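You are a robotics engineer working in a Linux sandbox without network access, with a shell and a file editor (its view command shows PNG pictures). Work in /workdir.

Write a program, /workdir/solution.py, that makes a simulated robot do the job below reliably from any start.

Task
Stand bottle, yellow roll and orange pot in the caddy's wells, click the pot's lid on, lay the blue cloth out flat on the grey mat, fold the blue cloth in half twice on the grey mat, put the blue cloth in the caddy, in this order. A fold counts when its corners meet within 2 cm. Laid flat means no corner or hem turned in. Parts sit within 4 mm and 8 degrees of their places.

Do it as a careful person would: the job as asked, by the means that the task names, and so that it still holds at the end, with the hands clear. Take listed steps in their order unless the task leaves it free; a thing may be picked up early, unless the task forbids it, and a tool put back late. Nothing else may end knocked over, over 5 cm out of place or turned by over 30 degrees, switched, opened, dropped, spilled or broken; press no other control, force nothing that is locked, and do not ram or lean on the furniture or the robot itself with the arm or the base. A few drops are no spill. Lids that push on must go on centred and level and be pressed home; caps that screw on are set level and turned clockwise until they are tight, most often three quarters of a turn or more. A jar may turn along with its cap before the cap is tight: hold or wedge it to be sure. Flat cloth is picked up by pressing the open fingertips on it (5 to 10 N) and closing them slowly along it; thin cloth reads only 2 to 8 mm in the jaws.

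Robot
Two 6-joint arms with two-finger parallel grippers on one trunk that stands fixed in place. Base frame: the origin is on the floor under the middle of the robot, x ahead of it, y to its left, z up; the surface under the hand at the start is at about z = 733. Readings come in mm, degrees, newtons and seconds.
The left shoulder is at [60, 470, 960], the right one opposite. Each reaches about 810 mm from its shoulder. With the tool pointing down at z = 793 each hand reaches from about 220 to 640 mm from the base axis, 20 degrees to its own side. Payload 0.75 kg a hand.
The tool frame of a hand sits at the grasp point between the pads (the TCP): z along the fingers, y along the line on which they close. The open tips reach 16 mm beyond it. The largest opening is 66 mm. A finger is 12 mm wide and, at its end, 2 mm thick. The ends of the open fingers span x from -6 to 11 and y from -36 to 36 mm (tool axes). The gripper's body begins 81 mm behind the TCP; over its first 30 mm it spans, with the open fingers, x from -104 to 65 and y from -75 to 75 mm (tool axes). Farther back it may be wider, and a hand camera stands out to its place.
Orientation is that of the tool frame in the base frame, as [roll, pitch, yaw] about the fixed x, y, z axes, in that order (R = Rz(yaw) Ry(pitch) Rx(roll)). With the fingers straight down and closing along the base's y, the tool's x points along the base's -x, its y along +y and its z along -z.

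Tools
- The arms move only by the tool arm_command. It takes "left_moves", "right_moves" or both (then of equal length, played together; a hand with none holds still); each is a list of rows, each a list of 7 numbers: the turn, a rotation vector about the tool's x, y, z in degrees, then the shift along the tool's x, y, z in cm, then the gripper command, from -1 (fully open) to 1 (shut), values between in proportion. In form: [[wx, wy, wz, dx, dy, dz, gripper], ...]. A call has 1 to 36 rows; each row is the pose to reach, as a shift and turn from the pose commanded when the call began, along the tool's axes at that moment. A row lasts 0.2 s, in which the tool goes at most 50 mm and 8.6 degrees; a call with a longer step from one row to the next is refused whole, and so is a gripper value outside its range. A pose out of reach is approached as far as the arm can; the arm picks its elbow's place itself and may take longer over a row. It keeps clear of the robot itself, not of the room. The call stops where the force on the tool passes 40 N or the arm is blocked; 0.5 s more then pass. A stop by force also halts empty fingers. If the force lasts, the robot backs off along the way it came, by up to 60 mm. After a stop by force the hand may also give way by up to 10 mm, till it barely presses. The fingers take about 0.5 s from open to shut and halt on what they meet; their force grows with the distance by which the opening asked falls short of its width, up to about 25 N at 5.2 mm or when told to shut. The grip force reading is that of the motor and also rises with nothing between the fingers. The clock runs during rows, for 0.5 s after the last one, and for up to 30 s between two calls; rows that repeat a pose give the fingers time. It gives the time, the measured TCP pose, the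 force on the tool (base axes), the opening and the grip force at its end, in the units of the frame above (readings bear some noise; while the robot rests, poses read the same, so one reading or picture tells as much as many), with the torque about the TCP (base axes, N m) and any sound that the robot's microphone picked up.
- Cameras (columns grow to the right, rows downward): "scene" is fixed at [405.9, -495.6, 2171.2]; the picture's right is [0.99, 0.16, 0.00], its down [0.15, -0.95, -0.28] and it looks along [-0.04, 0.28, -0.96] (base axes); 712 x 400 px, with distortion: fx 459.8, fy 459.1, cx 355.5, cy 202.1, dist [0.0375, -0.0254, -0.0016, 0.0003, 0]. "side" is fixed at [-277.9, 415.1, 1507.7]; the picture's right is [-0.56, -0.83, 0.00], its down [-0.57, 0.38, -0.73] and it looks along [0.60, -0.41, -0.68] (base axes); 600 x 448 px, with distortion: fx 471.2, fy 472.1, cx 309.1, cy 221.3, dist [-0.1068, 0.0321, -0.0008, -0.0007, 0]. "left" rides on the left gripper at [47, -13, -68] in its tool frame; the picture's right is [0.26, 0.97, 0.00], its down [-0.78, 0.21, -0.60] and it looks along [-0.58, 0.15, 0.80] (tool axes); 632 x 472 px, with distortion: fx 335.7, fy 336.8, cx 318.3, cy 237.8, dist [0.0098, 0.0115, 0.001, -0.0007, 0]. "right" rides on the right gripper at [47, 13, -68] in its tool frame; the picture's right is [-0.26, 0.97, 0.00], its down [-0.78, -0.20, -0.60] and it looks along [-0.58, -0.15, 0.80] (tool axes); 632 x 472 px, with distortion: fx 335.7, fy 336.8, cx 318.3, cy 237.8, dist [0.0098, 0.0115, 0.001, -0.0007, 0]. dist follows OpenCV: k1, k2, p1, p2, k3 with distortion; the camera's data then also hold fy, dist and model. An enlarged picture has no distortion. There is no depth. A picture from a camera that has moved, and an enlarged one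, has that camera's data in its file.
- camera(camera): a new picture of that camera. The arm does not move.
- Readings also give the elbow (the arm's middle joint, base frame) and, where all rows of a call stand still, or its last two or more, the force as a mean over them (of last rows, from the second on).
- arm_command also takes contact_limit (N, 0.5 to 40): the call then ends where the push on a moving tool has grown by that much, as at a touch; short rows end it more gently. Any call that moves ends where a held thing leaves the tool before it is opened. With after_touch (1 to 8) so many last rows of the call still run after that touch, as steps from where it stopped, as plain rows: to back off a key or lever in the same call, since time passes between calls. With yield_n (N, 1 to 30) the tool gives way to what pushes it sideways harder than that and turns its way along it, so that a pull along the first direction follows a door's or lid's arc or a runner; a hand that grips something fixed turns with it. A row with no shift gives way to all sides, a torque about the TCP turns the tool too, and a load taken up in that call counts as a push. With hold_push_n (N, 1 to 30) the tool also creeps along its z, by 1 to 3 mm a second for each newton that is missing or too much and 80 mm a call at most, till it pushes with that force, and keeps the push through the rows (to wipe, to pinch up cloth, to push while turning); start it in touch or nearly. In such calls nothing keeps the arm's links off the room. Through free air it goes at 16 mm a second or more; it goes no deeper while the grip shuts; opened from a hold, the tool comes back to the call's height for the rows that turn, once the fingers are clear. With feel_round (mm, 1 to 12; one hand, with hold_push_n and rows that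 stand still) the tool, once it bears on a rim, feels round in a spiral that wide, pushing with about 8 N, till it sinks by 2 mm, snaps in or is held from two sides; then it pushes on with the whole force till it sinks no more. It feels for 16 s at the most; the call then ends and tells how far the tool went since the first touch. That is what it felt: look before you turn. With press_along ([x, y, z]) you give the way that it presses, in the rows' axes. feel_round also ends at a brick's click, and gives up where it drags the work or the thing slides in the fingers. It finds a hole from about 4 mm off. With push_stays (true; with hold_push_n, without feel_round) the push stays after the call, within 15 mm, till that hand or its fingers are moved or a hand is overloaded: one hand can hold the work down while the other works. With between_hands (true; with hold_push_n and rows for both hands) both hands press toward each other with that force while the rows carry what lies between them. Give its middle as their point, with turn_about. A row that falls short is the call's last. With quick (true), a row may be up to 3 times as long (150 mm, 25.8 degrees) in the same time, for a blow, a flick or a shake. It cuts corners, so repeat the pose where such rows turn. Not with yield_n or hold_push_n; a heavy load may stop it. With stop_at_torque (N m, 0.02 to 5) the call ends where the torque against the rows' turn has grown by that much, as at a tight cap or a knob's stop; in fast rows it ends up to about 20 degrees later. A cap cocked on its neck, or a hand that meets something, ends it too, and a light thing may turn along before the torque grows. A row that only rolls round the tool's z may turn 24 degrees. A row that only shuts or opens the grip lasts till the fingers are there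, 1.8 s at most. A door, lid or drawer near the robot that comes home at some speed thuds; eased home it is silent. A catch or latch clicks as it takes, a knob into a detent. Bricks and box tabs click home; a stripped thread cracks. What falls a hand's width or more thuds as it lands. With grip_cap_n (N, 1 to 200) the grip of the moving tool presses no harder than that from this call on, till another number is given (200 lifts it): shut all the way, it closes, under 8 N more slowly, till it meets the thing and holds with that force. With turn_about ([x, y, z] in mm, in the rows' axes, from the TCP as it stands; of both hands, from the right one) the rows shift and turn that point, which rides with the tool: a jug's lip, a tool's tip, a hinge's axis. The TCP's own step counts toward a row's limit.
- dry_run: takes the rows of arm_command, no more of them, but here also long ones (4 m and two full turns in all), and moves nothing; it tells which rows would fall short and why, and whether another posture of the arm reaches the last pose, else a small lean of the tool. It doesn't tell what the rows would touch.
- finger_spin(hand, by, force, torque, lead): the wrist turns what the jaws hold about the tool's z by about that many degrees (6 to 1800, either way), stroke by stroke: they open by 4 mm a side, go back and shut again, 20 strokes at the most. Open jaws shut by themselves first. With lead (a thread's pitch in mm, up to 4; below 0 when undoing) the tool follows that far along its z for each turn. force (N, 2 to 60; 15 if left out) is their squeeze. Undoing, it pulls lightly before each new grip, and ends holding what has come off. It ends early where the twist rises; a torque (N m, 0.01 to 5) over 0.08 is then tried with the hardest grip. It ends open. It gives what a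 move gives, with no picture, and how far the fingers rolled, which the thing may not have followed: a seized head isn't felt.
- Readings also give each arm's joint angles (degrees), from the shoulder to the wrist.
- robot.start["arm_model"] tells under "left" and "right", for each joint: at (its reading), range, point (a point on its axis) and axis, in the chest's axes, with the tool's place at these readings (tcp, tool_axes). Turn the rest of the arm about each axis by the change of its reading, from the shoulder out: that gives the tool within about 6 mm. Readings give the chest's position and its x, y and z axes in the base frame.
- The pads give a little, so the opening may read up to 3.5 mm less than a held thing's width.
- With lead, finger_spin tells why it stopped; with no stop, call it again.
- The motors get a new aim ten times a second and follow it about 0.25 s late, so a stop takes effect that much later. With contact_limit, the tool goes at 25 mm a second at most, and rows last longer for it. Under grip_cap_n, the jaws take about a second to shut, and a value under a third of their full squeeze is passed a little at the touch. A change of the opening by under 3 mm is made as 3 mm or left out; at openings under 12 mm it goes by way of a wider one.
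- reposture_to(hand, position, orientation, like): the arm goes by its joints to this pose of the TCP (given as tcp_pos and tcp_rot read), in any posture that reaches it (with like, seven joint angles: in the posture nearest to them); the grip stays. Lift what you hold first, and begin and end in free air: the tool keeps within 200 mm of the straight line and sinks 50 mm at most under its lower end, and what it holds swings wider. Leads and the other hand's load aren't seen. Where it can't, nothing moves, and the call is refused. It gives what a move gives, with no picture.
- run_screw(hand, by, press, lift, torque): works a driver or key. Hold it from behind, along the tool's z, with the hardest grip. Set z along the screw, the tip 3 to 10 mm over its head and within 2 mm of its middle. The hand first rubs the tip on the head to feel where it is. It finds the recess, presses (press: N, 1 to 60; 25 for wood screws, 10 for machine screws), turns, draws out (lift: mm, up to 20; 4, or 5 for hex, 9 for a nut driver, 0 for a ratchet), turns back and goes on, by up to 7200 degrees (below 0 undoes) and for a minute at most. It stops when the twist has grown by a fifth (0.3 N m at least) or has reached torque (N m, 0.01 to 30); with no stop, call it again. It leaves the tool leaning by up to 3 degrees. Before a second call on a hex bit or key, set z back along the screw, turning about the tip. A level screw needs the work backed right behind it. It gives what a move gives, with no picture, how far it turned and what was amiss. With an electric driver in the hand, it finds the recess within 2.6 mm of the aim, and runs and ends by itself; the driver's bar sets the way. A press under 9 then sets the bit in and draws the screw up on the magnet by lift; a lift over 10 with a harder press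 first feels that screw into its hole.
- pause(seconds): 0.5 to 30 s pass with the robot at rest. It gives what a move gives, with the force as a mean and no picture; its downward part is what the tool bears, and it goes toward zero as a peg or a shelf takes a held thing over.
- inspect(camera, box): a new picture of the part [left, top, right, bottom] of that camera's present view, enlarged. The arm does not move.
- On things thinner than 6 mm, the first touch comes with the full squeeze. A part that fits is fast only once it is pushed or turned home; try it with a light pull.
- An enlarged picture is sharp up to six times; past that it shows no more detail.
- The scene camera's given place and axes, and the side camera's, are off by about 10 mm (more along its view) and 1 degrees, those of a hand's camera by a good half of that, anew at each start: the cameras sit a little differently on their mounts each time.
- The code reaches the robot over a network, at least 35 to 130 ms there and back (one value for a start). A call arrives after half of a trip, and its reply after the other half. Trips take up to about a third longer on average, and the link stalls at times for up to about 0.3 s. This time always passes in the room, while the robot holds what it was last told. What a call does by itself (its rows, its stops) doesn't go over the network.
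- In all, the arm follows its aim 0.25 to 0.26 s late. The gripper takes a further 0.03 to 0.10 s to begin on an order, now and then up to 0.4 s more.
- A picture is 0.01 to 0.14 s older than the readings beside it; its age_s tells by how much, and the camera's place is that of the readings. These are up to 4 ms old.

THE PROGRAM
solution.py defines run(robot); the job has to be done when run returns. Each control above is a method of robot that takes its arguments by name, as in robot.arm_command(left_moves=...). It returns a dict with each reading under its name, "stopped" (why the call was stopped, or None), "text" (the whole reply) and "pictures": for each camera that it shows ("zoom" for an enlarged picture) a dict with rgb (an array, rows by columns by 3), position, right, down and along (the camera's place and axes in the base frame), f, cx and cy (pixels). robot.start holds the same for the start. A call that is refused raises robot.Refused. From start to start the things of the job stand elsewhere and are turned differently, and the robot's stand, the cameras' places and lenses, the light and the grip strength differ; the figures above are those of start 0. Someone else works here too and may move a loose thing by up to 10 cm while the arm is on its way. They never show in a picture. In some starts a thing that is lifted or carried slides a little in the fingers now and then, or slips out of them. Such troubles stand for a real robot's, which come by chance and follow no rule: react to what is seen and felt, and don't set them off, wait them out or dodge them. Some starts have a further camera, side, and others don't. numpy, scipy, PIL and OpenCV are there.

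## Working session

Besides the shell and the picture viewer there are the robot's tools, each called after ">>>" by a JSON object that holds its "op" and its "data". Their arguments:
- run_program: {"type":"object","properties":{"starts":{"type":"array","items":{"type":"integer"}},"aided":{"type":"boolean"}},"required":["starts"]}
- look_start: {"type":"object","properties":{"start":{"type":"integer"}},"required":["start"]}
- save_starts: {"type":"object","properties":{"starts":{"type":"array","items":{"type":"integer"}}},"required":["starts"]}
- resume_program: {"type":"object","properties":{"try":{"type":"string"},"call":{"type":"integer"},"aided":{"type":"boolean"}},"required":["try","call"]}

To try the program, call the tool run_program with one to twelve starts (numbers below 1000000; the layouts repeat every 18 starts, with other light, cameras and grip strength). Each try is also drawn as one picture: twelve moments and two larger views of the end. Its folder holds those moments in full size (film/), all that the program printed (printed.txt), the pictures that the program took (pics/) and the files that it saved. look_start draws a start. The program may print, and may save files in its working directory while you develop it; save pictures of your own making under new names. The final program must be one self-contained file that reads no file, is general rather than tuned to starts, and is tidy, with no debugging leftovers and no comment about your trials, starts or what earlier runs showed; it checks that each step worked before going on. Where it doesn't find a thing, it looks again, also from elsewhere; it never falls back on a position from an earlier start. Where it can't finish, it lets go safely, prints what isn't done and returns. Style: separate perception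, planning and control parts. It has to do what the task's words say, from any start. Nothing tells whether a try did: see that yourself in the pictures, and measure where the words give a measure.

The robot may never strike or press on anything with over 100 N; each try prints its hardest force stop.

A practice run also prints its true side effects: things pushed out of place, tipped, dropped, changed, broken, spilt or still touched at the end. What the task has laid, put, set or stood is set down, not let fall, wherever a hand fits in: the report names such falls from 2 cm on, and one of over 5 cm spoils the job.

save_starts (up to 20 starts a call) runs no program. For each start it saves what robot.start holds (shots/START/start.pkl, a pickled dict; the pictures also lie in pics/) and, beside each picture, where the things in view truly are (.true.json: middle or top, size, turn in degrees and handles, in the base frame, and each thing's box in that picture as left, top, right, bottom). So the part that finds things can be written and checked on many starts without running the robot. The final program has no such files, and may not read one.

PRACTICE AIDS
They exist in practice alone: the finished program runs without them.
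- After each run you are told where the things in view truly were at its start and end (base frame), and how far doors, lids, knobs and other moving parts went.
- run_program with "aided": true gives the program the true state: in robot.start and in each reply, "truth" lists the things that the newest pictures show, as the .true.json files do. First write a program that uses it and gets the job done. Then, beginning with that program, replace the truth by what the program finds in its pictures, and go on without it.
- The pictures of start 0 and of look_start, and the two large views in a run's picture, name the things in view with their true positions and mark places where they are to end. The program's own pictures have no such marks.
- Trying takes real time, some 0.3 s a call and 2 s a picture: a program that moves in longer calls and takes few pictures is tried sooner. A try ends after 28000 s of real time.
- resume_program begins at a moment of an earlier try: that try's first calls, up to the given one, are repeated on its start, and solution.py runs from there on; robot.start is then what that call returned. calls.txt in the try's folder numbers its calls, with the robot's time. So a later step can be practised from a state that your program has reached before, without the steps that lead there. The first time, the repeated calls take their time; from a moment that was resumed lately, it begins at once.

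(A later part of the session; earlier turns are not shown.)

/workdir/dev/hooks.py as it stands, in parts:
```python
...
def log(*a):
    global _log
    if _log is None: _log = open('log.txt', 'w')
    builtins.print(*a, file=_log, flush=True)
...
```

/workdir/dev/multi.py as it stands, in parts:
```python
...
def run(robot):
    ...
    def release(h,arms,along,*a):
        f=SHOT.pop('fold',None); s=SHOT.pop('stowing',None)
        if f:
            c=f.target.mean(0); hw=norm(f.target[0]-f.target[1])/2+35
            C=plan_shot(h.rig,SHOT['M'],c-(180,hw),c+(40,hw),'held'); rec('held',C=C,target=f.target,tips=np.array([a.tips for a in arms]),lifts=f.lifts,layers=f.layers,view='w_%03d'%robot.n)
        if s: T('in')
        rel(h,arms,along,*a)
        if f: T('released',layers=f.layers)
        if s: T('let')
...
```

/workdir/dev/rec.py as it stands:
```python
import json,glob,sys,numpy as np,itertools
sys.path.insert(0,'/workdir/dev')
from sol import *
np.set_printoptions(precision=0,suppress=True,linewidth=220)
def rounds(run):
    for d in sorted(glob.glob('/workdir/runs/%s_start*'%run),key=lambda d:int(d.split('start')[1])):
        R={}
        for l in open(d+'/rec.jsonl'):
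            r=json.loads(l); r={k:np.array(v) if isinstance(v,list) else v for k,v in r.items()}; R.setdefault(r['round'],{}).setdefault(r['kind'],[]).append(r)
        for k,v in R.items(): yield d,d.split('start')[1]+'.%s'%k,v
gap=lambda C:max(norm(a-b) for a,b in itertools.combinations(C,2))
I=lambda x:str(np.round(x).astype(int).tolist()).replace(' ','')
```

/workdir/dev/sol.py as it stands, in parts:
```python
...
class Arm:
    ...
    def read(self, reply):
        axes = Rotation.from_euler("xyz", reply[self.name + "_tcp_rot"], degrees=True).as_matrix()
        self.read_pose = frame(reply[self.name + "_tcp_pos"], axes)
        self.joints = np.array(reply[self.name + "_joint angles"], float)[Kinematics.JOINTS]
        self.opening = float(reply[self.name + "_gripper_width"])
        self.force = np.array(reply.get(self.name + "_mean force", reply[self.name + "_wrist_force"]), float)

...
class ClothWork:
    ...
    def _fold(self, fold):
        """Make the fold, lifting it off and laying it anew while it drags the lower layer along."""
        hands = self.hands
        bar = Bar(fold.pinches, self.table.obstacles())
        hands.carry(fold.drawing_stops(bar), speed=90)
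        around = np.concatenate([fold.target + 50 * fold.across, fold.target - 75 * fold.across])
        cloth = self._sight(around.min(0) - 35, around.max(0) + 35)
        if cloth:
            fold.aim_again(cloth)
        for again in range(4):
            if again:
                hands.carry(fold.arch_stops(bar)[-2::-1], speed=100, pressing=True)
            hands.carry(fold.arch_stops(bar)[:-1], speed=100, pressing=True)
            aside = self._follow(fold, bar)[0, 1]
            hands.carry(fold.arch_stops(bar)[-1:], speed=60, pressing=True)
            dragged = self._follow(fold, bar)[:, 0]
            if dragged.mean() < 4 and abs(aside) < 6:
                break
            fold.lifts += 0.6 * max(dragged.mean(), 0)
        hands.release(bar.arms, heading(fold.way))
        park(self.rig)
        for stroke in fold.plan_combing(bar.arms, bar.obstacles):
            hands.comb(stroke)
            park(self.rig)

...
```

>>> {"op": "run_program", "data": {"starts": [109,110,112,114,115,116,118,120,121,123,124,125], "aided": true}}

```text
start 109: the program ran to its end; ended at 1706 s after 1097 calls; force stops 0; side effects: none; picture: runs/126_start109/film.png
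truly, at the start (base frame, mm): caddy middle [464.0, -336.0, 745.0], turned 50.0 degrees; small cleaner bottle middle [307.0, 428.0, 782.0], turned 63.0 degrees; bag roll middle [372.0, 295.0, 772.0], turned 105.0 degrees; shard pot middle [396.0, 380.0, 760.0], turned -47.0 degrees; shard pot lid middle [486.0, 284.0, 743.0], turned 111.0 degrees; blue cloth middle [630.0, 314.0, 751.0], its own corners [[656.0, 418.0, 731.0], [650.0, 329.0, 731.0], [580.0, 196.0, 734.0], [553.0, 328.0, 731.0]], 26% lying open; grey mat top [475.0, 29.0, 733.0], turned -90.0 degrees; caddy top [491.0, -358.0, 734.0], turned 50.0 degrees
truly, at the end (base frame, mm): caddy middle [465.0, -336.0, 745.0], turned 48.0 degrees; small cleaner bottle middle [345.0, -323.0, 786.0], turned 71.0 degrees; bag roll middle [444.0, -213.0, 776.0], turned -23.0 degrees; shard pot middle [397.0, -266.0, 764.0], turned -157.0 degrees; shard pot lid middle [397.0, -266.0, 801.0], turned 33.0 degrees; blue cloth middle [491.0, -367.0, 739.0], its own corners [[529.0, -277.0, 735.0], [531.0, -280.0, 737.0], [532.0, -274.0, 739.0], [522.0, -275.0, 739.0]], 25% lying open; grey mat top [475.0, 29.0, 733.0], turned -90.0 degrees; caddy top [492.0, -359.0, 734.0], turned 48.0 degrees; green tablet carton middle [128.0, -555.0, 738.0], turned -2.0 degrees; blue tablet carton middle [268.0, -555.0, 738.0], turned 3.0 degrees
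truly, parts that move: white order box left back ear turns from 90 (shut) to 0 (open) degrees: 0 at the start, 0 to 0 on the way, 0 at the end; white order box left lid wing turns from 90 (shut) to 0 (open) degrees: 0 at the start, 0 to 0 on the way, 0 at the end; white order box left side turns from 90 (shut) to 0 (open) degrees: 0 at the start, 0 to 0 on the way, 0 at the end; white order box left front ear turns from 90 (shut) to 0 (open) degrees: -0 at the start, -0 to -0 on the way, -0 at the end; white order box lid flap turns from 90 (shut) to 0 (open) degrees: 0 at the start, 0 to 0 on the way, 0 at the end; white order box lid turns from 90 (shut) to 0 (open) degrees: -0 at the start, -0 to -0 on the way, -0 at the end

start 110: the program ran to its end; ended at 1553 s after 1078 calls; force stops 0; side effects: none; picture: runs/126_start110/film.png
truly, at the start (base frame, mm): caddy middle [476.0, -285.0, 745.0], turned 93.0 degrees; small cleaner bottle middle [351.0, 305.0, 782.0], turned 11.0 degrees; bag roll middle [495.0, 276.0, 772.0], turned 150.0 degrees; shard pot middle [299.0, 460.0, 760.0], turned 9.0 degrees; shard pot lid middle [477.0, 379.0, 743.0], turned 96.0 degrees; blue cloth middle [643.0, 373.0, 747.0], its own corners [[682.0, 446.0, 731.0], [636.0, 381.0, 731.0], [554.0, 298.0, 731.0], [687.0, 349.0, 731.0]], 20% lying open; grey mat top [475.0, 29.0, 733.0], turned -90.0 degrees; caddy top [511.0, -283.0, 734.0], turned 93.0 degrees
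truly, at the end (base frame, mm): caddy middle [476.0, -283.0, 745.0], turned 93.0 degrees; small cleaner bottle middle [382.0, -359.0, 786.0], turned 51.0 degrees; bag roll middle [374.0, -211.0, 776.0], turned 91.0 degrees; shard pot middle [379.0, -282.0, 764.0], turned -54.0 degrees; shard pot lid middle [379.0, -282.0, 801.0], turned 94.0 degrees; blue cloth middle [411.0, -2.0, 736.0], its own corners [[478.0, 143.0, 741.0], [493.0, -137.0, 750.0], [496.0, -131.0, 734.0], [447.0, 151.0, 744.0]], 51% lying open; grey mat top [475.0, 29.0, 733.0], turned -90.0 degrees; caddy top [511.0, -281.0, 734.0], turned 93.0 degrees; green tablet carton middle [128.0, -555.0, 738.0], turned -2.0 degrees; blue tablet carton middle [268.0, -555.0, 738.0], turned 3.0 degrees
truly, parts that move: white order box left back ear turns from 90 (shut) to 0 (open) degrees: 0 at the start, 0 to 0 on the way, 0 at the end; white order box left lid wing turns from 90 (shut) to 0 (open) degrees: 0 at the start, 0 to 0 on the way, 0 at the end; white order box left side turns from 90 (shut) to 0 (open) degrees: 0 at the start, 0 to 0 on the way, 0 at the end; white order box left front ear turns from 90 (shut) to 0 (open) degrees: -0 at the start, -0 to -0 on the way, -0 at the end; white order box lid turns from 90 (shut) to 0 (open) degrees: -0 at the start, -0 to -0 on the way, -0 at the end; white order box back wall turns from 90 (shut) to 0 (open) degrees: -0 at the start, -0 to -0 on the way, -0 at the end; white order box lid flap turns from 90 (shut) to 0 (open) degrees: 0 at the start, 0 to 0 on the way, 0 at the end

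start 112: the program ran to its end; ended at 1645 s after 1108 calls; force stops 1, the hardest at 40 N; side effects: none; picture: runs/126_start112/film.png
truly, at the start (base frame, mm): caddy middle [445.0, -421.0, 745.0], turned 124.0 degrees; small cleaner bottle middle [378.0, 152.0, 782.0], turned -74.0 degrees; bag roll middle [413.0, 332.0, 772.0], turned -99.0 degrees; shard pot middle [305.0, 357.0, 760.0], turned 19.0 degrees; shard pot lid middle [272.0, 181.0, 743.0], turned -93.0 degrees; blue cloth middle [563.0, 232.0, 749.0], its own corners [[578.0, 329.0, 731.0], [577.0, 238.0, 731.0], [502.0, 91.0, 734.0], [646.0, 225.0, 732.0]], 27% lying open; grey mat top [425.0, -71.0, 733.0], turned -90.0 degrees; caddy top [474.0, -402.0, 734.0], turned 124.0 degrees
truly, at the end (base frame, mm): caddy middle [445.0, -422.0, 745.0], turned 124.0 degrees; small cleaner bottle middle [404.0, -536.0, 786.0], turned 1.0 degrees; bag roll middle [321.0, -413.0, 776.0], turned -117.0 degrees; shard pot middle [361.0, -471.0, 764.0], turned -16.0 degrees; shard pot lid middle [361.0, -471.0, 801.0], turned -80.0 degrees; blue cloth middle [478.0, -413.0, 739.0], its own corners [[495.0, -314.0, 742.0], [495.0, -306.0, 739.0], [502.0, -310.0, 742.0], [478.0, -461.0, 739.0]], 27% lying open; grey mat top [425.0, -71.0, 733.0], turned -90.0 degrees; caddy top [474.0, -402.0, 734.0], turned 124.0 degrees
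truly, parts that move: white order box left back ear turns from 90 (shut) to 0 (open) degrees: 0 at the start, 0 to 0 on the way, 0 at the end; white order box left lid wing turns from 90 (shut) to 0 (open) degrees: 0 at the start, 0 to 0 on the way, 0 at the end; white order box left side turns from 90 (shut) to 0 (open) degrees: 0 at the start, 0 to 0 on the way, 0 at the end; white order box lid flap turns from 90 (shut) to 0 (open) degrees: 0 at the start, 0 to 0 on the way, 0 at the end; white order box lid turns from 90 (shut) to 0 (open) degrees: -0 at the start, -0 to -0 on the way, -0 at the end; white order box left front ear turns from 90 (shut) to 0 (open) degrees: -0 at the start, -0 to -0 on the way, -0 at the end

start 114: the program ran to its end; ended at 1954 s after 1240 calls; force stops 0; side effects: none; picture: runs/126_start114/film.png
truly, at the start (base frame, mm): caddy middle [488.0, -302.0, 745.0], turned 7.0 degrees; small cleaner bottle middle [296.0, 445.0, 782.0], turned 167.0 degrees; bag roll middle [469.0, 248.0, 772.0], turned -91.0 degrees; shard pot middle [319.0, 368.0, 760.0], turned -128.0 degrees; shard pot lid middle [351.0, 276.0, 743.0], turned 54.0 degrees; blue cloth middle [628.0, 352.0, 748.0], its own corners [[654.0, 428.0, 731.0], [614.0, 365.0, 731.0], [560.0, 223.0, 731.0], [575.0, 404.0, 733.0]], 27% lying open; grey mat top [475.0, 29.0, 733.0], turned -90.0 degrees; caddy top [492.0, -337.0, 734.0], turned 7.0 degrees
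truly, at the end (base frame, mm): caddy middle [489.0, -300.0, 745.0], turned 7.0 degrees; small cleaner bottle middle [406.0, -212.0, 786.0], turned 140.0 degrees; bag roll middle [553.0, -195.0, 776.0], turned 102.0 degrees; shard pot middle [482.0, -203.0, 764.0], turned 15.0 degrees; shard pot lid middle [482.0, -203.0, 801.0], turned -77.0 degrees; blue cloth middle [412.0, -4.0, 738.0], its own corners [[466.0, 52.0, 734.0], [484.0, 57.0, 741.0], [484.0, 91.0, 736.0], [462.0, 78.0, 737.0]], 31% lying open; grey mat top [475.0, 29.0, 733.0], turned -90.0 degrees; caddy top [493.0, -335.0, 734.0], turned 7.0 degrees; blue tablet carton middle [268.0, -555.0, 738.0], turned 3.0 degrees
truly, parts that move: white order box left lid wing turns from 90 (shut) to 0 (open) degrees: 0 at the start, 0 to 0 on the way, 0 at the end; white order box left side turns from 90 (shut) to 0 (open) degrees: 0 at the start, 0 to 0 on the way, 0 at the end

start 115: the program ran to its end; ended at 1563 s after 1125 calls; force stops 0; side effects: none; picture: runs/126_start115/film.png
truly, at the start (base frame, mm): caddy middle [450.0, -379.0, 745.0], turned 107.0 degrees; small cleaner bottle middle [422.0, 279.0, 782.0], turned -87.0 degrees; bag roll middle [489.0, 310.0, 772.0], turned -141.0 degrees; shard pot middle [323.0, 382.0, 760.0], turned -32.0 degrees; shard pot lid middle [498.0, 399.0, 743.0], turned -86.0 degrees; blue cloth middle [613.0, 394.0, 746.0], its own corners [[612.0, 476.0, 731.0], [639.0, 412.0, 731.0], [619.0, 249.0, 731.0], [534.0, 389.0, 731.0]], 25% lying open; grey mat top [475.0, 29.0, 733.0], turned -90.0 degrees; caddy top [483.0, -369.0, 734.0], turned 107.0 degrees
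truly, at the end (base frame, mm): caddy middle [450.0, -379.0, 745.0], turned 107.0 degrees; small cleaner bottle middle [377.0, -476.0, 786.0], turned -26.0 degrees; bag roll middle [334.0, -333.0, 776.0], turned 178.0 degrees; shard pot middle [354.0, -402.0, 764.0], turned -69.0 degrees; shard pot lid middle [354.0, -402.0, 801.0], turned -84.0 degrees; blue cloth middle [400.0, -4.0, 738.0], its own corners [[468.0, 64.0, 735.0], [473.0, 71.0, 734.0], [457.0, 74.0, 739.0], [458.0, 69.0, 735.0]], 27% lying open; grey mat top [475.0, 29.0, 733.0], turned -90.0 degrees; caddy top [483.0, -369.0, 734.0], turned 107.0 degrees; blue tablet carton middle [268.0, -555.0, 738.0], turned 3.0 degrees
truly, parts that move: white order box left back ear turns from 90 (shut) to 0 (open) degrees: 0 at the start, 0 to 0 on the way, 0 at the end; white order box left lid wing turns from 90 (shut) to 0 (open) degrees: 0 at the start, 0 to 0 on the way, 0 at the end; white order box left side turns from 90 (shut) to 0 (open) degrees: 0 at the start, 0 to 0 on the way, 0 at the end; white order box left front ear turns from 90 (shut) to 0 (open) degrees: -0 at the start, -0 to -0 on the way, -0 at the end; white order box back wall turns from 90 (shut) to 0 (open) degrees: -0 at the start, -0 to -0 on the way, -0 at the end; white order box lid turns from 90 (shut) to 0 (open) degrees: -0 at the start, -0 to -0 on the way, -0 at the end; white order box lid flap turns from 90 (shut) to 0 (open) degrees: 0 at the start, 0 to 0 on the way, 0 at the end

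start 116: the program ran to its end; ended at 1634 s after 1081 calls; force stops 0; side effects: none; picture: runs/126_start116/film.png
truly, at the start (base frame, mm): caddy middle [516.0, -335.0, 745.0], turned 37.0 degrees; small cleaner bottle middle [411.0, 319.0, 782.0], turned 70.0 degrees; bag roll middle [332.0, 289.0, 772.0], turned -10.0 degrees; shard pot middle [301.0, 433.0, 760.0], turned -74.0 degrees; shard pot lid middle [456.0, 411.0, 743.0], turned -1.0 degrees; blue cloth middle [657.0, 312.0, 744.0], its own corners [[666.0, 401.0, 731.0], [626.0, 335.0, 731.0], [616.0, 170.0, 734.0], [688.0, 309.0, 752.0]], 21% lying open; grey mat top [475.0, 29.0, 733.0], turned -90.0 degrees; caddy top [537.0, -363.0, 734.0], turned 37.0 degrees
truly, at the end (base frame, mm): caddy middle [516.0, -334.0, 745.0], turned 37.0 degrees; small cleaner bottle middle [400.0, -299.0, 786.0], turned 51.0 degrees; bag roll middle [518.0, -210.0, 776.0], turned -147.0 degrees; shard pot middle [463.0, -252.0, 764.0], turned 145.0 degrees; shard pot lid middle [463.0, -252.0, 801.0], turned -85.0 degrees; blue cloth middle [448.0, -38.0, 736.0], its own corners [[544.0, -160.0, 740.0], [470.0, 106.0, 738.0], [445.0, 107.0, 743.0], [508.0, -162.0, 756.0]], 48% lying open; grey mat top [475.0, 29.0, 733.0], turned -90.0 degrees; caddy top [537.0, -362.0, 734.0], turned 37.0 degrees; blue tablet carton middle [268.0, -555.0, 738.0], turned 3.0 degrees
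truly, parts that move: white order box left back ear turns from 90 (shut) to 0 (open) degrees: 0 at the start, 0 to 0 on the way, 0 at the end; white order box left lid wing turns from 90 (shut) to 0 (open) degrees: 0 at the start, 0 to 0 on the way, 0 at the end; white order box left side turns from 90 (shut) to 0 (open) degrees: 0 at the start, 0 to 0 on the way, 0 at the end

start 118: the program ran to its end; ended at 1949 s after 1271 calls; force stops 0; side effects: none; picture: runs/126_start118/film.png
truly, at the start (base frame, mm): caddy middle [449.0, -357.0, 745.0], turned 177.0 degrees; small cleaner bottle middle [409.0, 275.0, 782.0], turned -179.0 degrees; bag roll middle [437.0, 219.0, 772.0], turned 149.0 degrees; shard pot middle [292.0, 337.0, 760.0], turned 146.0 degrees; shard pot lid middle [422.0, 394.0, 743.0], turned 111.0 degrees; blue cloth middle [578.0, 315.0, 750.0], its own corners [[568.0, 399.0, 731.0], [606.0, 342.0, 731.0], [582.0, 167.0, 731.0], [588.0, 350.0, 773.0]], 21% lying open; grey mat top [425.0, -21.0, 733.0], turned -90.0 degrees; caddy top [451.0, -322.0, 734.0], turned 177.0 degrees
truly, at the end (base frame, mm): caddy middle [450.0, -357.0, 745.0], turned 177.0 degrees; small cleaner bottle middle [515.0, -459.0, 786.0], turned -46.0 degrees; bag roll middle [368.0, -451.0, 776.0], turned 177.0 degrees; shard pot middle [439.0, -454.0, 764.0], turned 159.0 degrees; shard pot lid middle [439.0, -454.0, 801.0], turned 161.0 degrees; blue cloth middle [447.0, -336.0, 739.0], its own corners [[378.0, -264.0, 738.0], [383.0, -261.0, 736.0], [374.0, -268.0, 735.0], [374.0, -272.0, 740.0]], 25% lying open; grey mat top [425.0, -21.0, 733.0], turned -90.0 degrees; caddy top [452.0, -322.0, 734.0], turned 177.0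 degrees
truly, parts that move: white order box left back ear turns from 90 (shut) to 0 (open) degrees: 0 at the start, 0 to 0 on the way, 0 at the end; white order box left lid wing turns from 90 (shut) to 0 (open) degrees: 0 at the start, 0 to 0 on the way, 0 at the end; white order box left side turns from 90 (shut) to 0 (open) degrees: 0 at the start, 0 to 0 on the way, 0 at the end; white order box lid flap turns from 90 (shut) to 0 (open) degrees: 0 at the start, 0 to 0 on the way, 0 at the end; white order box lid turns from 90 (shut) to 0 (open) degrees: -0 at the start, -0 to -0 on the way, -0 at the end; white order box left front ear turns from 90 (shut) to 0 (open) degrees: -0 at the start, -0 to -0 on the way, -0 at the end

start 120: the program ran to its end; ended at 1628 s after 1174 calls; force stops 2, the hardest at 53 N; side effects: none; picture: runs/126_start120/film.png
truly, at the start (base frame, mm): caddy middle [421.0, -360.0, 745.0], turned -75.0 degrees; small cleaner bottle middle [366.0, 288.0, 782.0], turned 15.0 degrees; bag roll middle [270.0, 418.0, 772.0], turned -174.0 degrees; shard pot middle [427.0, 373.0, 760.0], turned -156.0 degrees; shard pot lid middle [283.0, 350.0, 743.0], turned 128.0 degrees; blue cloth middle [524.0, 239.0, 746.0], its own corners [[559.0, 332.0, 731.0], [518.0, 248.0, 731.0], [443.0, 137.0, 734.0], [461.0, 286.0, 750.0]], 28% lying open; grey mat top [425.0, -21.0, 733.0], turned -90.0 degrees; caddy top [387.0, -369.0, 734.0], turned -75.0 degrees
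truly, at the end (base frame, mm): caddy middle [424.0, -360.0, 745.0], turned -75.0 degrees; small cleaner bottle middle [500.0, -265.0, 786.0], turned -136.0 degrees; bag roll middle [538.0, -408.0, 776.0], turned -76.0 degrees; shard pot middle [520.0, -340.0, 764.0], turned -47.0 degrees; shard pot lid middle [520.0, -340.0, 801.0], turned -90.0 degrees; blue cloth middle [402.0, 10.0, 737.0], its own corners [[456.0, 85.0, 747.0], [471.0, 80.0, 734.0], [475.0, 78.0, 737.0], [472.0, 81.0, 745.0]], 27% lying open; grey mat top [425.0, -21.0, 733.0], turned -90.0 degrees; caddy top [390.0, -369.0, 734.0], turned -75.0 degrees
truly, parts that move: white order box left lid wing turns from 90 (shut) to 0 (open) degrees: 0 at the start, 0 to 0 on the way, 0 at the end; white order box left back ear turns from 90 (shut) to 0 (open) degrees: 0 at the start, 0 to 0 on the way, 0 at the end; white order box left side turns from 90 (shut) to 0 (open) degrees: 0 at the start, 0 to 0 on the way, 0 at the end

start 121: the program ran to its end; ended at 1431 s after 988 calls; force stops 1, the hardest at 50 N; side effects: none; picture: runs/126_start121/film.png
truly, at the start (base frame, mm): caddy middle [367.0, -350.0, 745.0], turned -179.0 degrees; small cleaner bottle middle [335.0, 206.0, 782.0], turned 89.0 degrees; bag roll middle [407.0, 223.0, 772.0], turned -158.0 degrees; shard pot middle [366.0, 388.0, 760.0], turned 128.0 degrees; shard pot lid middle [480.0, 304.0, 743.0], turned 0.0 degrees; blue cloth middle [635.0, 285.0, 748.0], its own corners [[626.0, 377.0, 731.0], [619.0, 287.0, 731.0], [605.0, 153.0, 736.0], [661.0, 191.0, 746.0]], 19% lying open; grey mat top [475.0, -21.0, 733.0], turned -90.0 degrees; caddy top [367.0, -315.0, 734.0],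 turned -179.0 degrees
truly, at the end (base frame, mm): caddy middle [369.0, -349.0, 745.0], turned -179.0 degrees; small cleaner bottle middle [443.0, -446.0, 786.0], turned -133.0 degrees; bag roll middle [295.0, -448.0, 776.0], turned -128.0 degrees; shard pot middle [366.0, -447.0, 764.0], turned 146.0 degrees; shard pot lid middle [366.0, -447.0, 801.0], turned 65.0 degrees; blue cloth middle [393.0, 3.0, 738.0], its own corners [[469.0, 69.0, 739.0], [463.0, 72.0, 739.0], [461.0, 76.0, 734.0], [457.0, 73.0, 748.0]], 26% lying open; grey mat top [475.0, -21.0, 733.0], turned -90.0 degrees; caddy top [369.0, -314.0, 734.0], turned -179.0 degrees
truly, parts that move: white order box left back ear turns from 90 (shut) to 0 (open) degrees: 0 at the start, 0 to 0 on the way, 0 at the end; white order box left lid wing turns from 90 (shut) to 0 (open) degrees: 0 at the start, 0 to 0 on the way, 0 at the end; white order box left side turns from 90 (shut) to 0 (open) degrees: 0 at the start, 0 to 0 on the way, 0 at the end; white order box lid flap turns from 90 (shut) to 0 (open) degrees: 0 at the start, 0 to 0 on the way, 0 at the end; white order box lid turns from 90 (shut) to 0 (open) degrees: -0 at the start, -0 to -0 on the way, -0 at the end; white order box left front ear turns from 90 (shut) to 0 (open) degrees: -0 at the start, -0 to -0 on the way, -0 at the end; white order box back wall turns from 90 (shut) to 0 (open) degrees: -0 at the start, -0 to -0 on the way, -0 at the end

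start 123: the program ran to its end; ended at 1767 s after 1183 calls; force stops 0; side effects: none; picture: runs/126_start123/film.png
truly, at the start (base frame, mm): caddy middle [454.0, -316.0, 745.0], turned 87.0 degrees; small cleaner bottle middle [465.0, 293.0, 782.0], turned -159.0 degrees; bag roll middle [429.0, 400.0, 772.0], turned 109.0 degrees; shard pot middle [322.0, 249.0, 760.0], turned 179.0 degrees; shard pot lid middle [305.0, 368.0, 743.0], turned -161.0 degrees; blue cloth middle [629.0, 305.0, 749.0], its own corners [[660.0, 393.0, 731.0], [663.0, 305.0, 731.0], [549.0, 184.0, 734.0], [699.0, 300.0, 727.0]], 27% lying open; grey mat top [475.0, 29.0, 733.0], turned -90.0 degrees; caddy top [489.0, -318.0, 734.0], turned 87.0 degrees
truly, at the end (base frame, mm): caddy middle [453.0, -316.0, 745.0], turned 87.0 degrees; small cleaner bottle middle [351.0, -381.0, 786.0], turned -127.0 degrees; bag roll middle [360.0, -233.0, 776.0], turned 41.0 degrees; shard pot middle [355.0, -305.0, 764.0], turned 109.0 degrees; shard pot lid middle [355.0, -305.0, 801.0], turned 180.0 degrees; blue cloth middle [489.0, -331.0, 739.0], its own corners [[563.0, -264.0, 735.0], [566.0, -270.0, 743.0], [564.0, -265.0, 744.0], [554.0, -263.0, 743.0]], 25% lying open; grey mat top [475.0, 29.0, 733.0], turned -90.0 degrees; caddy top [488.0, -317.0, 734.0], turned 87.0 degrees; green tablet carton middle [128.0, -555.0, 738.0], turned -2.0 degrees; blue tablet carton middle [268.0, -555.0, 738.0], turned 3.0 degrees
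truly, parts that move: white order box left back ear turns from 90 (shut) to 0 (open) degrees: 0 at the start, 0 to 0 on the way, 0 at the end; white order box left lid wing turns from 90 (shut) to 0 (open) degrees: 0 at the start, 0 to 0 on the way, 0 at the end; white order box left side turns from 90 (shut) to 0 (open) degrees: 0 at the start, 0 to 0 on the way, 0 at the end; white order box left front ear turns from 90 (shut) to 0 (open) degrees: -0 at the start, -0 to -0 on the way, -0 at the end; white order box back wall turns from 90 (shut) to 0 (open) degrees: -0 at the start, -0 to -0 on the way, -0 at the end; white order box lid turns from 90 (shut) to 0 (open) degrees: -0 at the start, -0 to -0 on the way, -0 at the end; white order box lid flap turns from 90 (shut) to 0 (open) degrees: 0 at the start, 0 to 0 on the way, 0 at the end

start 124: the program ran to its end; ended at 1124 s after 860 calls; force stops 0; side effects: sk cloth on the floor; picture: runs/126_start124/film.png
truly, at the start (base frame, mm): caddy middle [540.0, -390.0, 745.0], turned -38.0 degrees; small cleaner bottle middle [439.0, 230.0, 782.0], turned -101.0 degrees; bag roll middle [396.0, 352.0, 772.0], turned 169.0 degrees; shard pot middle [520.0, 228.0, 760.0], turned 165.0 degrees; shard pot lid middle [538.0, 377.0, 743.0], turned -108.0 degrees; blue cloth middle [658.0, 261.0, 746.0], its own corners [[669.0, 343.0, 731.0], [669.0, 266.0, 731.0], [624.0, 120.0, 734.0], [626.0, 246.0, 745.0]], 21% lying open; grey mat top [525.0, -21.0, 733.0], turned -90.0 degrees; caddy top [518.0, -417.0, 734.0], turned -38.0 degrees
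truly, at the end (base frame, mm): caddy middle [541.0, -388.0, 745.0], turned -39.0 degrees; small cleaner bottle middle [548.0, -268.0, 786.0], turned 144.0 degrees; bag roll middle [662.0, -360.0, 776.0], turned -162.0 degrees; shard pot middle [608.0, -316.0, 764.0], turned 61.0 degrees; shard pot lid middle [608.0, -316.0, 801.0], turned 79.0 degrees; blue cloth middle [275.0, 382.0, 16.0], its own corners [[339.0, 374.0, 2.0], [195.0, 250.0, 1.0], [256.0, 294.0, 4.0], [354.0, 451.0, 10.0]], 31% lying open; grey mat top [525.0, -21.0, 733.0], turned -90.0 degrees; caddy top [520.0, -416.0, 734.0], turned -39.0 degrees
truly, parts that move: white order box left back ear turns from 90 (shut) to 0 (open) degrees: 0 at the start, 0 to 0 on the way, 0 at the end; white order box left side turns from 90 (shut) to 0 (open) degrees: 0 at the start, 0 to 0 on the way, 0 at the end; white order box left lid wing turns from 90 (shut) to 0 (open) degrees: 0 at the start, 0 to 0 on the way, 0 at the end; white order box left front ear turns from 90 (shut) to 0 (open) degrees: -0 at the start, -0 to -0 on the way, -0 at the end; white order box lid flap turns from 90 (shut) to 0 (open) degrees: 0 at the start, 0 to 0 on the way, 0 at the end; white order box lid turns from 90 (shut) to 0 (open) degrees: -0 at the start, -0 to -0 on the way, -0 at the end

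start 125: the program ran to its end; ended at 1505 s after 1090 calls; force stops 0; side effects: none; picture: runs/126_start125/film.png
truly, at the start (base frame, mm): caddy middle [466.0, -299.0, 745.0], turned -92.0 degrees; small cleaner bottle middle [450.0, 348.0, 782.0], turned 142.0 degrees; bag roll middle [281.0, 288.0, 772.0], turned -129.0 degrees; shard pot middle [349.0, 327.0, 760.0], turned -105.0 degrees; shard pot lid middle [318.0, 415.0, 743.0], turned 44.0 degrees; blue cloth middle [646.0, 386.0, 749.0], its own corners [[656.0, 463.0, 731.0], [650.0, 381.0, 731.0], [634.0, 233.0, 731.0], [694.0, 382.0, 768.0]], 21% lying open; grey mat top [475.0, 29.0, 733.0], turned -90.0 degrees; caddy top [431.0, -298.0, 734.0], turned -92.0 degrees
truly, at the end (base frame, mm): caddy middle [467.0, -303.0, 745.0], turned -92.0 degrees; small cleaner bottle middle [567.0, -235.0, 786.0], turned -35.0 degrees; bag roll middle [561.0, -383.0, 776.0], turned -46.0 degrees; shard pot middle [564.0, -312.0, 764.0], turned -22.0 degrees; shard pot lid middle [564.0, -312.0, 801.0], turned 180.0 degrees; blue cloth middle [417.0, -316.0, 738.0], its own corners [[351.0, -244.0, 752.0], [361.0, -252.0, 744.0], [349.0, -242.0, 737.0], [350.0, -248.0, 752.0]], 25% lying open; grey mat top [475.0, 29.0, 733.0], turned -90.0 degrees; caddy top [432.0, -302.0, 734.0], turned -92.0 degrees; blue tablet carton middle [268.0, -555.0, 738.0], turned 3.0 degrees
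truly, parts that move: white order box left back ear turns from 90 (shut) to 0 (open) degrees: 0 at the start, 0 to 0 on the way, 0 at the end; white order box left lid wing turns from 90 (shut) to 0 (open) degrees: 0 at the start, 0 to 0 on the way, 0 at the end; white order box left side turns from 90 (shut) to 0 (open) degrees: 0 at the start, 0 to 0 on the way, 0 at the end; white order box lid flap turns from 90 (shut) to 0 (open) degrees: 0 at the start, 0 to 0 on the way, 0 at the end; white order box lid turns from 90 (shut) to 0 (open) degrees: -0 at the start, -0 to -0 on the way, -0 at the end
```

```bash
cd /workdir; python3 dev/ms.py 126 | cut -c1-260 | sed 's/Stopped: the //'; grep -h HANDS runs/126_*/log.txt | cut -c1-130 | head -4
```

```text
109 
   433: .24t .44t .37t!! .20t .28tx .30t .47t .56t .40t .31t .33t .33t .39tx .38t .54t .37sl .43slx .44slx .44sl .47S+ .79S- .99C .99C .98S+ .00C .99C .99S+ .99C |853| 1=8 t=8x t=8x t=9 2=13/14 m=12/12 s=10/10? folds have shifted
110 
   436: .18t .46sl .74S+x .75S- |506| 1=9 t=9x t=27? Stopped: a pinch has rumpled the cloth 
   623: .49t .35t .37tx .36t .35t .32sl .34sl .36t .49sl .66S+!! |787| 1=40? first fold is uneven 
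   851: .44t .47t .35sl .44t .58t .36sl .69S+ .96C .96C .96S+ .00C |1021| 1=32? first fold is uneven
112 
   391: .27t!! .25tx .26t .44slF cloth has caught on the mat 
   456: .38t .35sl .53S+ .57sl .66S+ .00S- |555| 1=18 t=16 2=13/12 s=14/12 a=True 
   673: .25f .40t .45sl .47S+ .95C .97S- |764| 1=19 t=16 2=25/21? second fold is uneven 
   855: .26t .17t .43t .38tx .37t .36sl .49S+ .50sl .77S- |1000| 1=17 t=18 2=159/9 s=156/11 a=True
114 
   387: .27tx .27tx .27tx .28t .45t .35slx .35t .33t .40sl .43sl .42t .30t .34slx .35slx .35tx .35t .50t .37t .36sl .71S+ .98C .98C .98S- |733| 1=11 t=11 2=26/44? second fold is uneven 
   838: .25t .17tx .17t .40t .31t .20t .39t .56tx .57t .40t .38t .39t .26t .41sl .67S+ .97C .97S+ .98C .98C .97S+ |1133| 1=21 t=26 2=43/37? second fold is uneven
115 
   453: .25tx .26t .47sl .65S+ .98C |527| 1=32? first fold is uneven 
   587: .45t .30t .37sl .36S+ .61S+ |667| 1=22 t=22x t=21 2=16/17? second fold is uneven 
   827: .25t .19tx .20tx .20t .23t .41t .42t .41sl .56S+ .89S- .99C .99C .98S- |1033| 1=16 t=15 2=17/18? second fold is uneven
116 
   386: .22tx .22t .49sl .45sl .44t .38t .51sl .45sl .40t .45t .49sl .65S+ .98C .00C .00S- |623| 1=14R t=15 2=20/20? second fold is uneven 
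   731: .25t .23tx .24t .33tx .33t .36t .57sl .70S+ |862| 1=34R t=32? cloth has not turned smoothly 
   916: .49tx .50t!! .24t .33t .43t .46sl .69S+ |1027| 1=39? first fold is uneven
118 
   411: .19tx .19tx .19t .21tx .21t .32sl! .38sl .39t .39t .35t .45sl .79S- .99C .00C .99S+ .99S+ .99C .99S+ .98C .98S+ .00C .99S+ .98S+ .98C .98t .50sl .91S-x .91S- .99C .99S+ .00C .00S+ .99C .99C .99S+ .97C .97S+ .99C .98S+x .98S+x cloth would n
   1018: .96C .96S+ .99C .99S+ .96C .96S+ .99C .99S+ .97C |1146| 1=10 t=9 2=16/12 s=15/14 a=True
120FF 
   568: .27t .37sl .36sl .44S+ .85S- .86S+ .96C .97C .97S+ .98C .98C .98S+ .98S+ .98C .98C .99S+ |817| 1=16 t=16 2=18/13 s=15/21? folds have shifted 
   932: .26f .36t .56t .54t .41t .44sl .72S+ .99C |1055| 1=8 t=9 2=23/18? second fold is uneven
121F 
   416: .19t .44t .44t .41t .50sl .65S+ .80S- .96C .96C .97S- .98C .99S+ |599| 1=17 t=16 2=13/13 s=20/29? folds have shifted 
   713: .26f .22t .33t .41sl .46sl .41t .43sl .48S+ .77S- .98C |878| 1=14 t=14 2=16/18? second fold is uneven
123 
   414: .25t .48sl .48slx .49sl .61S+x .60S+ .00C .00C |546| 1=14 t=12 2=23/23? second fold is uneven 
   636: .27t .19tx .20t .39t .45sl .56slx .56sl .49t .44t .49t .46t .37sl .53S+ .53slx .57sl .56sl .43t .51t .57sl .59S+x .59S+ .00C .00C .00S- |1024| 1=14 t=14 2=17/16 m=17/16 m=16/15 s=14/14 a=True
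124RR 
   514: .20t .44sl .68S+x .70S+x .71S+ .00C |607| 1=10 t=10 2=22/51? second fold is uneven 
   720: .26t .18t .56tx .57tx .56t cloth was not found 
   809: cloth was not found 
   821: cloth was not found 
   833: cloth was not found 
   845: cloth was not found
125 
   404: .22tx .22tx .22t .33tx .33t .31sl .51S+x .50S+ .87S- |548| 1=10 t=11 2=12/10 s=10/7 a=True 
   680: .25f .32t .46tx .46t .39slx .40sl .57S+ .99C .99S+ .98C .98C .98S+x .97S+ .99S+x .99C .99S+ .99C .99C |949| 1=21 t=22 2=19/12 s=17/4 a=True
HANDS [('bottle', 3), ('roll', 1), ('pot', 2), ('lid', 3)] [False, False, True] [True, False, False]
HANDS [('bottle', 1), ('roll', 1), ('pot', 1), ('lid', 2)] [False, False, True] [True, False, False]
HANDS [('bottle', 2), ('roll', 1), ('pot', None), ('lid', 2)] [False, False, True] [True, False, False]
HANDS [('bottle', 2), ('roll', 1), ('pot', 1), ('lid', 3)] [False, False, True] [True, False, False]
```

```bash
cd /workdir/dev && cat > a22.py <<'E'
from rec import *
# fold 1: offsets (ahead, left) of the carried corner from its partner, per end, held / released / combed
for run in sys.argv[1:]:
  for d,n,R in rounds(run):
    if 'fold1' in R and 'flat' in R:
        F=R['flat'][-1]['C'][:,:2]; c=F.mean(0); F=F-c; fr,nr,nl,fl=[np.argmax(F@w) for w in ((1,-1),(-1,-1),(-1,1),(1,1))]
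        h=[r for r in R['held'] if r['layers']==1][-1]; rl=[r for r in R['released'] if r['layers']==1][-1]; dr=[r for r in R['drawn'] if r['layers']==1][-1]
        off=lambda C:I([C[nl,:2]-C[fl,:2],C[nr,:2]-C[fr,:2]])
        L=open(d+'/log.txt').read().splitlines(); fo=[l for l in L if '._follow' in l and dr['n']<int(l.split()[1])<=h['n']]
        last=fo[-1].split(None,2)[2].split(']]')[0].replace(' ','')
        print('%-6s c%-10s held%-20s rel%-20s end%-20s dragged%-20s tgt-true%-18s tries %d %s'%(n,I(c),off(h['C']),off(rl['C']),off(R['fold1'][0]['C']),I(h['C'][[fl,fr],:2]-dr['C'][[fl,fr],:2]),I(h['target']-h['C'][[fl,fr],:2]),len(fo)//2,last))
E
python3 a22.py 126; python3 a22.py 124 | cut -c1-150
```

```text
109.0  c[459,45]   held[[-8,11],[-15,3]]    rel[[-2,5],[-8,0]]      end[[0,3],[-6,-2]]      dragged[[2,-41],[92,-24]]   tgt-true[[2,16],[-2,1]]    tries 4 [[0.0,0.0],[7.25,10.0
110.0  c[467,27]   held[[-2,-11],[-14,12]]  rel[[2,-5],[7,1]]       end[[8,-3],[7,-1]]      dragged[[-11,-2],[19,-7]]   tgt-true[[-2,-1],[-3,1]]   tries 1 [[-7.5,0.5],[5.0,9.5
110.1  c[455,29]   held[[-26,-22],[-23,3]]  rel[[-37,-15],[-35,-2]] end[[-38,-12],[-36,-2]] dragged[[61,19],[29,16]]    tgt-true[[-3,-1],[-2,1]]   tries 4 [[11.5,1.5],[14.5,-2.5
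110.2  c[460,36]   held[[-6,-12],[-12,-1]]  rel[[30,-9],[-14,1]]    end[[31,-8],[-3,-6]]    dragged[[-8,-9],[49,-7]]    tgt-true[[2,-1],[-6,0]]    tries 3 [[0.0,-1.0],[0.0,0.0
112.1  c[453,-60]  held[[-7,-30],[-13,-10]] rel[[12,-18],[-2,-10]]  end[[14,-11],[-1,-9]]   dragged[[-1,3],[-1,-1]]     tgt-true[[-1,-4],[-4,1]]   tries 1 [[-3.0,2.0],[0.0,0.0
112.2  c[452,-70]  held[[1,-12],[-22,5]]    rel[[15,-10],[0,-5]]    end[[16,-11],[1,-5]]    dragged[[-24,-3],[28,-2]]   tgt-true[[0,-3],[1,3]]     tries 1 [[-11.5,-1.0],[14.5,2.0
112.3  c[449,-55]  held[[-10,-24],[-11,-6]] rel[[-2,-21],[2,-3]]    end[[7,-13],[2,-2]]     dragged[[3,1],[0,0]]        tgt-true[[0,-1],[-2,2]]    tries 1 [[-0.25,1.5],[0.0,0.0
114.0  c[462,36]   held[[-8,-11],[-17,-3]]  rel[[1,-4],[-3,-1]]     end[[1,0],[-3,0]]       dragged[[18,-34],[80,-25]]  tgt-true[[1,-2],[-9,0]]    tries 4 [[0.0,-3.5],[0.0,0.0
114.1  c[459,39]   held[[-15,-10],[-20,10]] rel[[-1,-1],[-12,9]]    end[[10,-7],[-9,10]]    dragged[[10,-31],[98,-22]]  tgt-true[[0,-2],[-1,3]]    tries 4 [[4.75,-9.0],[11.5,9.0
115.0  c[455,32]   held[[-16,-10],[-14,6]]  rel[[-29,-4],[-29,0]]   end[[-32,-4],[-30,-5]]  dragged[[8,-7],[70,-7]]     tgt-true[[-2,6],[-3,1]]    tries 4 [[3.5,0.0],[3.0,5.0
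115.1  c[455,18]   held[[-19,-12],[-15,-4]] rel[[16,-13],[-7,-12]]  end[[17,-14],[-3,-13]]  dragged[[35,-17],[56,-9]]   tgt-true[[-1,-2],[-8,1]]   tries 4 [[7.5,-7.5],[0.0,0.0
115.2  c[456,33]   held[[-15,-7],[-13,-4]]  rel[[1,-10],[-4,-7]]    end[[1,-11],[-3,-10]]   dragged[[-3,2],[8,1]]       tgt-true[[0,-3],[-5,-1]]   tries 1 [[1.0,1.0],[0.0,0.0
116.0  c[460,15]   held[[-19,-11],[-9,19]]  rel[[3,-4],[9,5]]       end[[14,-3],[11,0]]     dragged[[0,-5],[34,-10]]    tgt-true[[1,-1],[-3,1]]    tries 3 [[8.0,-4.0],[-1.0,6.0
116.1  c[458,24]   held[[-14,-25],[-15,-5]] rel[[-4,-29],[-7,-6]]   end[[15,-28],[-3,-7]]   dragged[[2,3],[2,1]]        tgt-true[[1,-2],[-2,0]]    tries 1 [[1.75,4.0],[0.0,0.0
116.2  c[455,27]   held[[-7,-4],[-11,10]]   rel[[-24,2],[-38,-2]]   end[[-25,1],[-36,-2]]   dragged[[28,-32],[81,-29]]  tgt-true[[12,5],[-3,8]]    tries 4 [[6.5,-4.5],[0.0,0.0
118.1  c[454,-12]  held[[-6,-4],[-14,-4]]   rel[[-1,-3],[-3,-7]]    end[[1,-1],[-6,-8]]     dragged[[1,-10],[19,-12]]   tgt-true[[6,1],[-7,6]]     tries 2 [[0.0,0.0],[0.0,0.0
120.0  c[446,-30]  held[[-10,-26],[-3,-22]] rel[[-7,-20],[-1,-15]]  end[[5,-10],[0,-15]]    dragged[[-3,2],[2,1]]       tgt-true[[-2,-3],[-4,-19]] tries 1 [[-4.5,2.5],[-8.5,8.5
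120.1  c[442,-18]  held[[-14,-18],[-14,-9]] rel[[-1,-9],[-4,-5]]    end[[0,-7],[-2,-4]]     dragged[[1,-1],[2,-1]]      tgt-true[[-1,-1],[-4,0]]   tries 1 [[-1.0,-0.5],[0.0,0.0
121.0  c[463,-11]  held[[-10,-4],[-18,2]]   rel[[-6,-1],[-14,-8]]   end[[-4,-1],[-12,-11]]  dragged[[-10,2],[15,-6]]    tgt-true[[-3,-1],[-12,6]]  tries 1 [[-2.0,0.5],[0.0,0.0
121.1  c[460,-26]  held[[-13,-5],[-18,-6]]  rel[[1,-8],[-5,-4]]     end[[4,-4],[-5,-2]]     dragged[[11,-8],[38,-5]]    tgt-true[[3,-2],[-10,3]]   tries 4 [[3.0,-2.5],[0.0,0.0
123.0  c[460,28]   held[[-15,-14],[-14,-6]] rel[[-5,-14],[-6,-6]]   end[[-4,-12],[-1,-4]]   dragged[[1,-2],[6,-2]]      tgt-true[[1,-5],[-32,0]]   tries 1 [[2.5,-3.0],[-32.0,2.5
123.1  c[466,20]   held[[-9,-13],[-18,5]]   rel[[2,-7],[-18,6]]     end[[3,-5],[-7,-2]]     dragged[[-6,-9],[43,-5]]    tgt-true[[3,-1],[-2,0]]    tries 3 [[-0.5,-3.0],[8.0,2.0
124.0  c[514,-16]  held[[-6,0],[-15,5]]     rel[[3,-5],[-8,-1]]     end[[5,-4],[-6,-5]]     dragged[[-6,-4],[17,-6]]    tgt-true[[2,1],[-2,-1]]    tries 1 [[-1.5,-2.5],[9.0,3.5
125.0  c[461,37]   held[[-13,-26],[-14,-5]] rel[[2,-12],[-1,-6]]    end[[5,-7],[-1,-5]]     dragged[[0,2],[4,0]]        tgt-true[[-2,-3],[-5,1]]   tries 1 [[0.0,2.5],[0.0,0.0
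125.1  c[454,36]   held[[-11,5],[-24,10]]   rel[[-5,3],[-17,7]]     end[[-3,3],[-17,7]]     dragged[[-14,-47],[118,-19]] tgt-true[[-9,-3],[-2,2]]   tries 4 [[-13.5,-13.0],[13.0,13.0
90.0   c[446,48]   held[[-16,-19],[-22,-7]] rel[[-2,-15],[-14,-3]]  end[[-3,-12],[-14,-2]]  dragged[[0,2],[22,3]]       tgt-true[[-3,0],[0,1]]     tri
90.1   c[445,43]   held[[-20,-7],[-23,-5]]  rel[[-2,-6],[-21,-1]]   end[[5,-5],[14,6]]      dragged[[3,-9],[64,-7]]     tgt-true[[0,-2],[-1,0]]    tri
91.0   c[463,57]   held[[-15,-9],[-22,4]]   rel[[-12,-7],[-16,-2]]  end[[-10,-5],[-17,-4]]  dragged[[-3,2],[53,-1]]     tgt-true[[-2,-1],[-1,2]]   tri
91.1   c[465,29]   held[[-18,-14],[-17,-12]] rel[[-6,-6],[-7,-9]]    end[[-5,-3],[-5,-7]]    dragged[[5,1],[1,-1]]       tgt-true[[-2,-1],[-2,0]]   tr
93.0   c[446,58]   held[[-16,-12],[-14,-8]] rel[[-8,-11],[-7,-4]]   end[[4,-5],[-6,-3]]     dragged[[8,4],[-6,1]]       tgt-true[[-2,0],[-2,-2]]   tri
95.1   c[459,50]   held[[-17,-7],[-17,4]]   rel[[-3,-5],[-6,1]]     end[[-2,-6],[-5,0]]     dragged[[-2,-2],[9,-3]]     tgt-true[[1,0],[-1,4]]     tri
95.2   c[458,35]   held[[-8,-12],[-27,7]]   rel[[3,-11],[-25,8]]    end[[5,-8],[-11,-4]]    dragged[[-26,-7],[48,-10]]  tgt-true[[-2,-4],[-1,2]]   tri
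96.0   c[459,54]   held[[-11,-11],[-20,3]]  rel[[2,-9],[-19,4]]     end[[5,-6],[-10,-4]]    dragged[[-9,-6],[23,-4]]    tgt-true[[-1,-3],[0,3]]    tri
96.1   c[455,61]   held[[-10,-2],[-18,6]]   rel[[4,-4],[-11,-2]]    end[[4,-6],[-12,-5]]    dragged[[-3,1],[3,-1]]      tgt-true[[1,0],[-1,3]]     tri
97.0   c[456,48]   held[[-14,-16],[-22,-3]] rel[[-3,-5],[-10,-3]]   end[[0,-2],[-9,-4]]     dragged[[-2,0],[10,1]]      tgt-true[[0,-1],[0,2]]     tri
97.1   c[457,53]   held[[-11,-9],[-18,-3]]  rel[[2,-8],[-7,-4]]     end[[1,-8],[-5,-6]]     dragged[[-4,-1],[8,0]]      tgt-true[[4,-1],[1,1]]     tri
97.2   c[462,46]   held[[-20,-11],[-8,2]]   rel[[-5,-10],[-7,1]]    end[[-4,-10],[-7,-1]]   dragged[[13,-1],[6,2]]      tgt-true[[-1,-1],[0,1]]    tri
98.0   c[449,45]   held[[-21,-8],[-17,-2]]  rel[[-10,-7],[-3,-2]]   end[[-8,-5],[-3,1]]     dragged[[20,-8],[6,-4]]     tgt-true[[4,-1],[-2,-1]]   tri
98.1   c[458,43]   held[[-11,-9],[-18,-9]]  rel[[-3,-2],[-5,-7]]    end[[-2,-1],[-6,-7]]    dragged[[-7,6],[19,5]]      tgt-true[[4,0],[-1,0]]     tri
98.2   c[455,55]   held[[-16,-18],[-22,-9]] rel[[-3,-8],[-11,-7]]   end[[-3,-3],[-11,-8]]   dragged[[3,2],[12,-1]]      tgt-true[[2,-4],[2,0]]     tri
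99.0   c[454,42]   held[[-13,-6],[-20,-4]]  rel[[-3,0],[-7,-3]]     end[[-2,-1],[-7,-4]]    dragged[[-8,-3],[30,-4]]    tgt-true[[-3,1],[-2,2]]    tri
99.1   c[452,46]   held[[-7,-7],[-15,0]]    rel[[-1,-4],[-12,-7]]   end[[0,-3],[-11,-10]]   dragged[[-5,-2],[19,-10]]   tgt-true[[0,1],[-2,2]]     tri
99.2   c[456,57]   held[[-12,-12],[-18,-9]] rel[[5,-7],[-1,-6]]     end[[4,-9],[1,-7]]      dragged[[43,69],[110,78]]   tgt-true[[-2,1],[-1,2]]    tri
101.0  c[456,34]   held[[-10,-8],[-22,16]]  rel[[0,-6],[-5,6]]      end[[0,-3],[-2,0]]      dragged[[-15,-4],[38,-6]]   tgt-true[[-2,-2],[0,4]]    tri
101.1  c[467,47]   held[[-14,-9],[-19,7]]   rel[[-3,-7],[-12,-4]]   end[[-2,-7],[-10,-6]]   dragged[[1,0],[21,0]]       tgt-true[[0,-3],[-1,4]]    tri
101.2  c[459,29]   held[[-17,-12],[-10,-8]] rel[[-15,-11],[-6,-7]]  end[[-7,-4],[-5,-8]]    dragged[[6,0],[2,1]]        tgt-true[[-2,-2],[2,-1]]   tri
104.0  c[462,43]   held[[-20,-4],[-21,-6]]  rel[[-7,-4],[-16,-4]]   end[[-6,-2],[-12,-3]]   dragged[[6,-2],[7,7]]       tgt-true[[-3,-1],[-8,-8]]  tri
105.0  c[468,43]   held[[-8,-4],[-28,9]]    rel[[3,-4],[-4,0]]      end[[4,-1],[-3,-1]]     dragged[[-25,-10],[45,-9]]  tgt-true[[1,-1],[-2,3]]    tri
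105.1  c[470,40]   held[[-20,-4],[-20,-5]]  rel[[-8,1],[-9,-2]]     end[[-6,2],[-9,-3]]     dragged[[-1,0],[5,1]]       tgt-true[[-3,0],[0,5]]     tri
```

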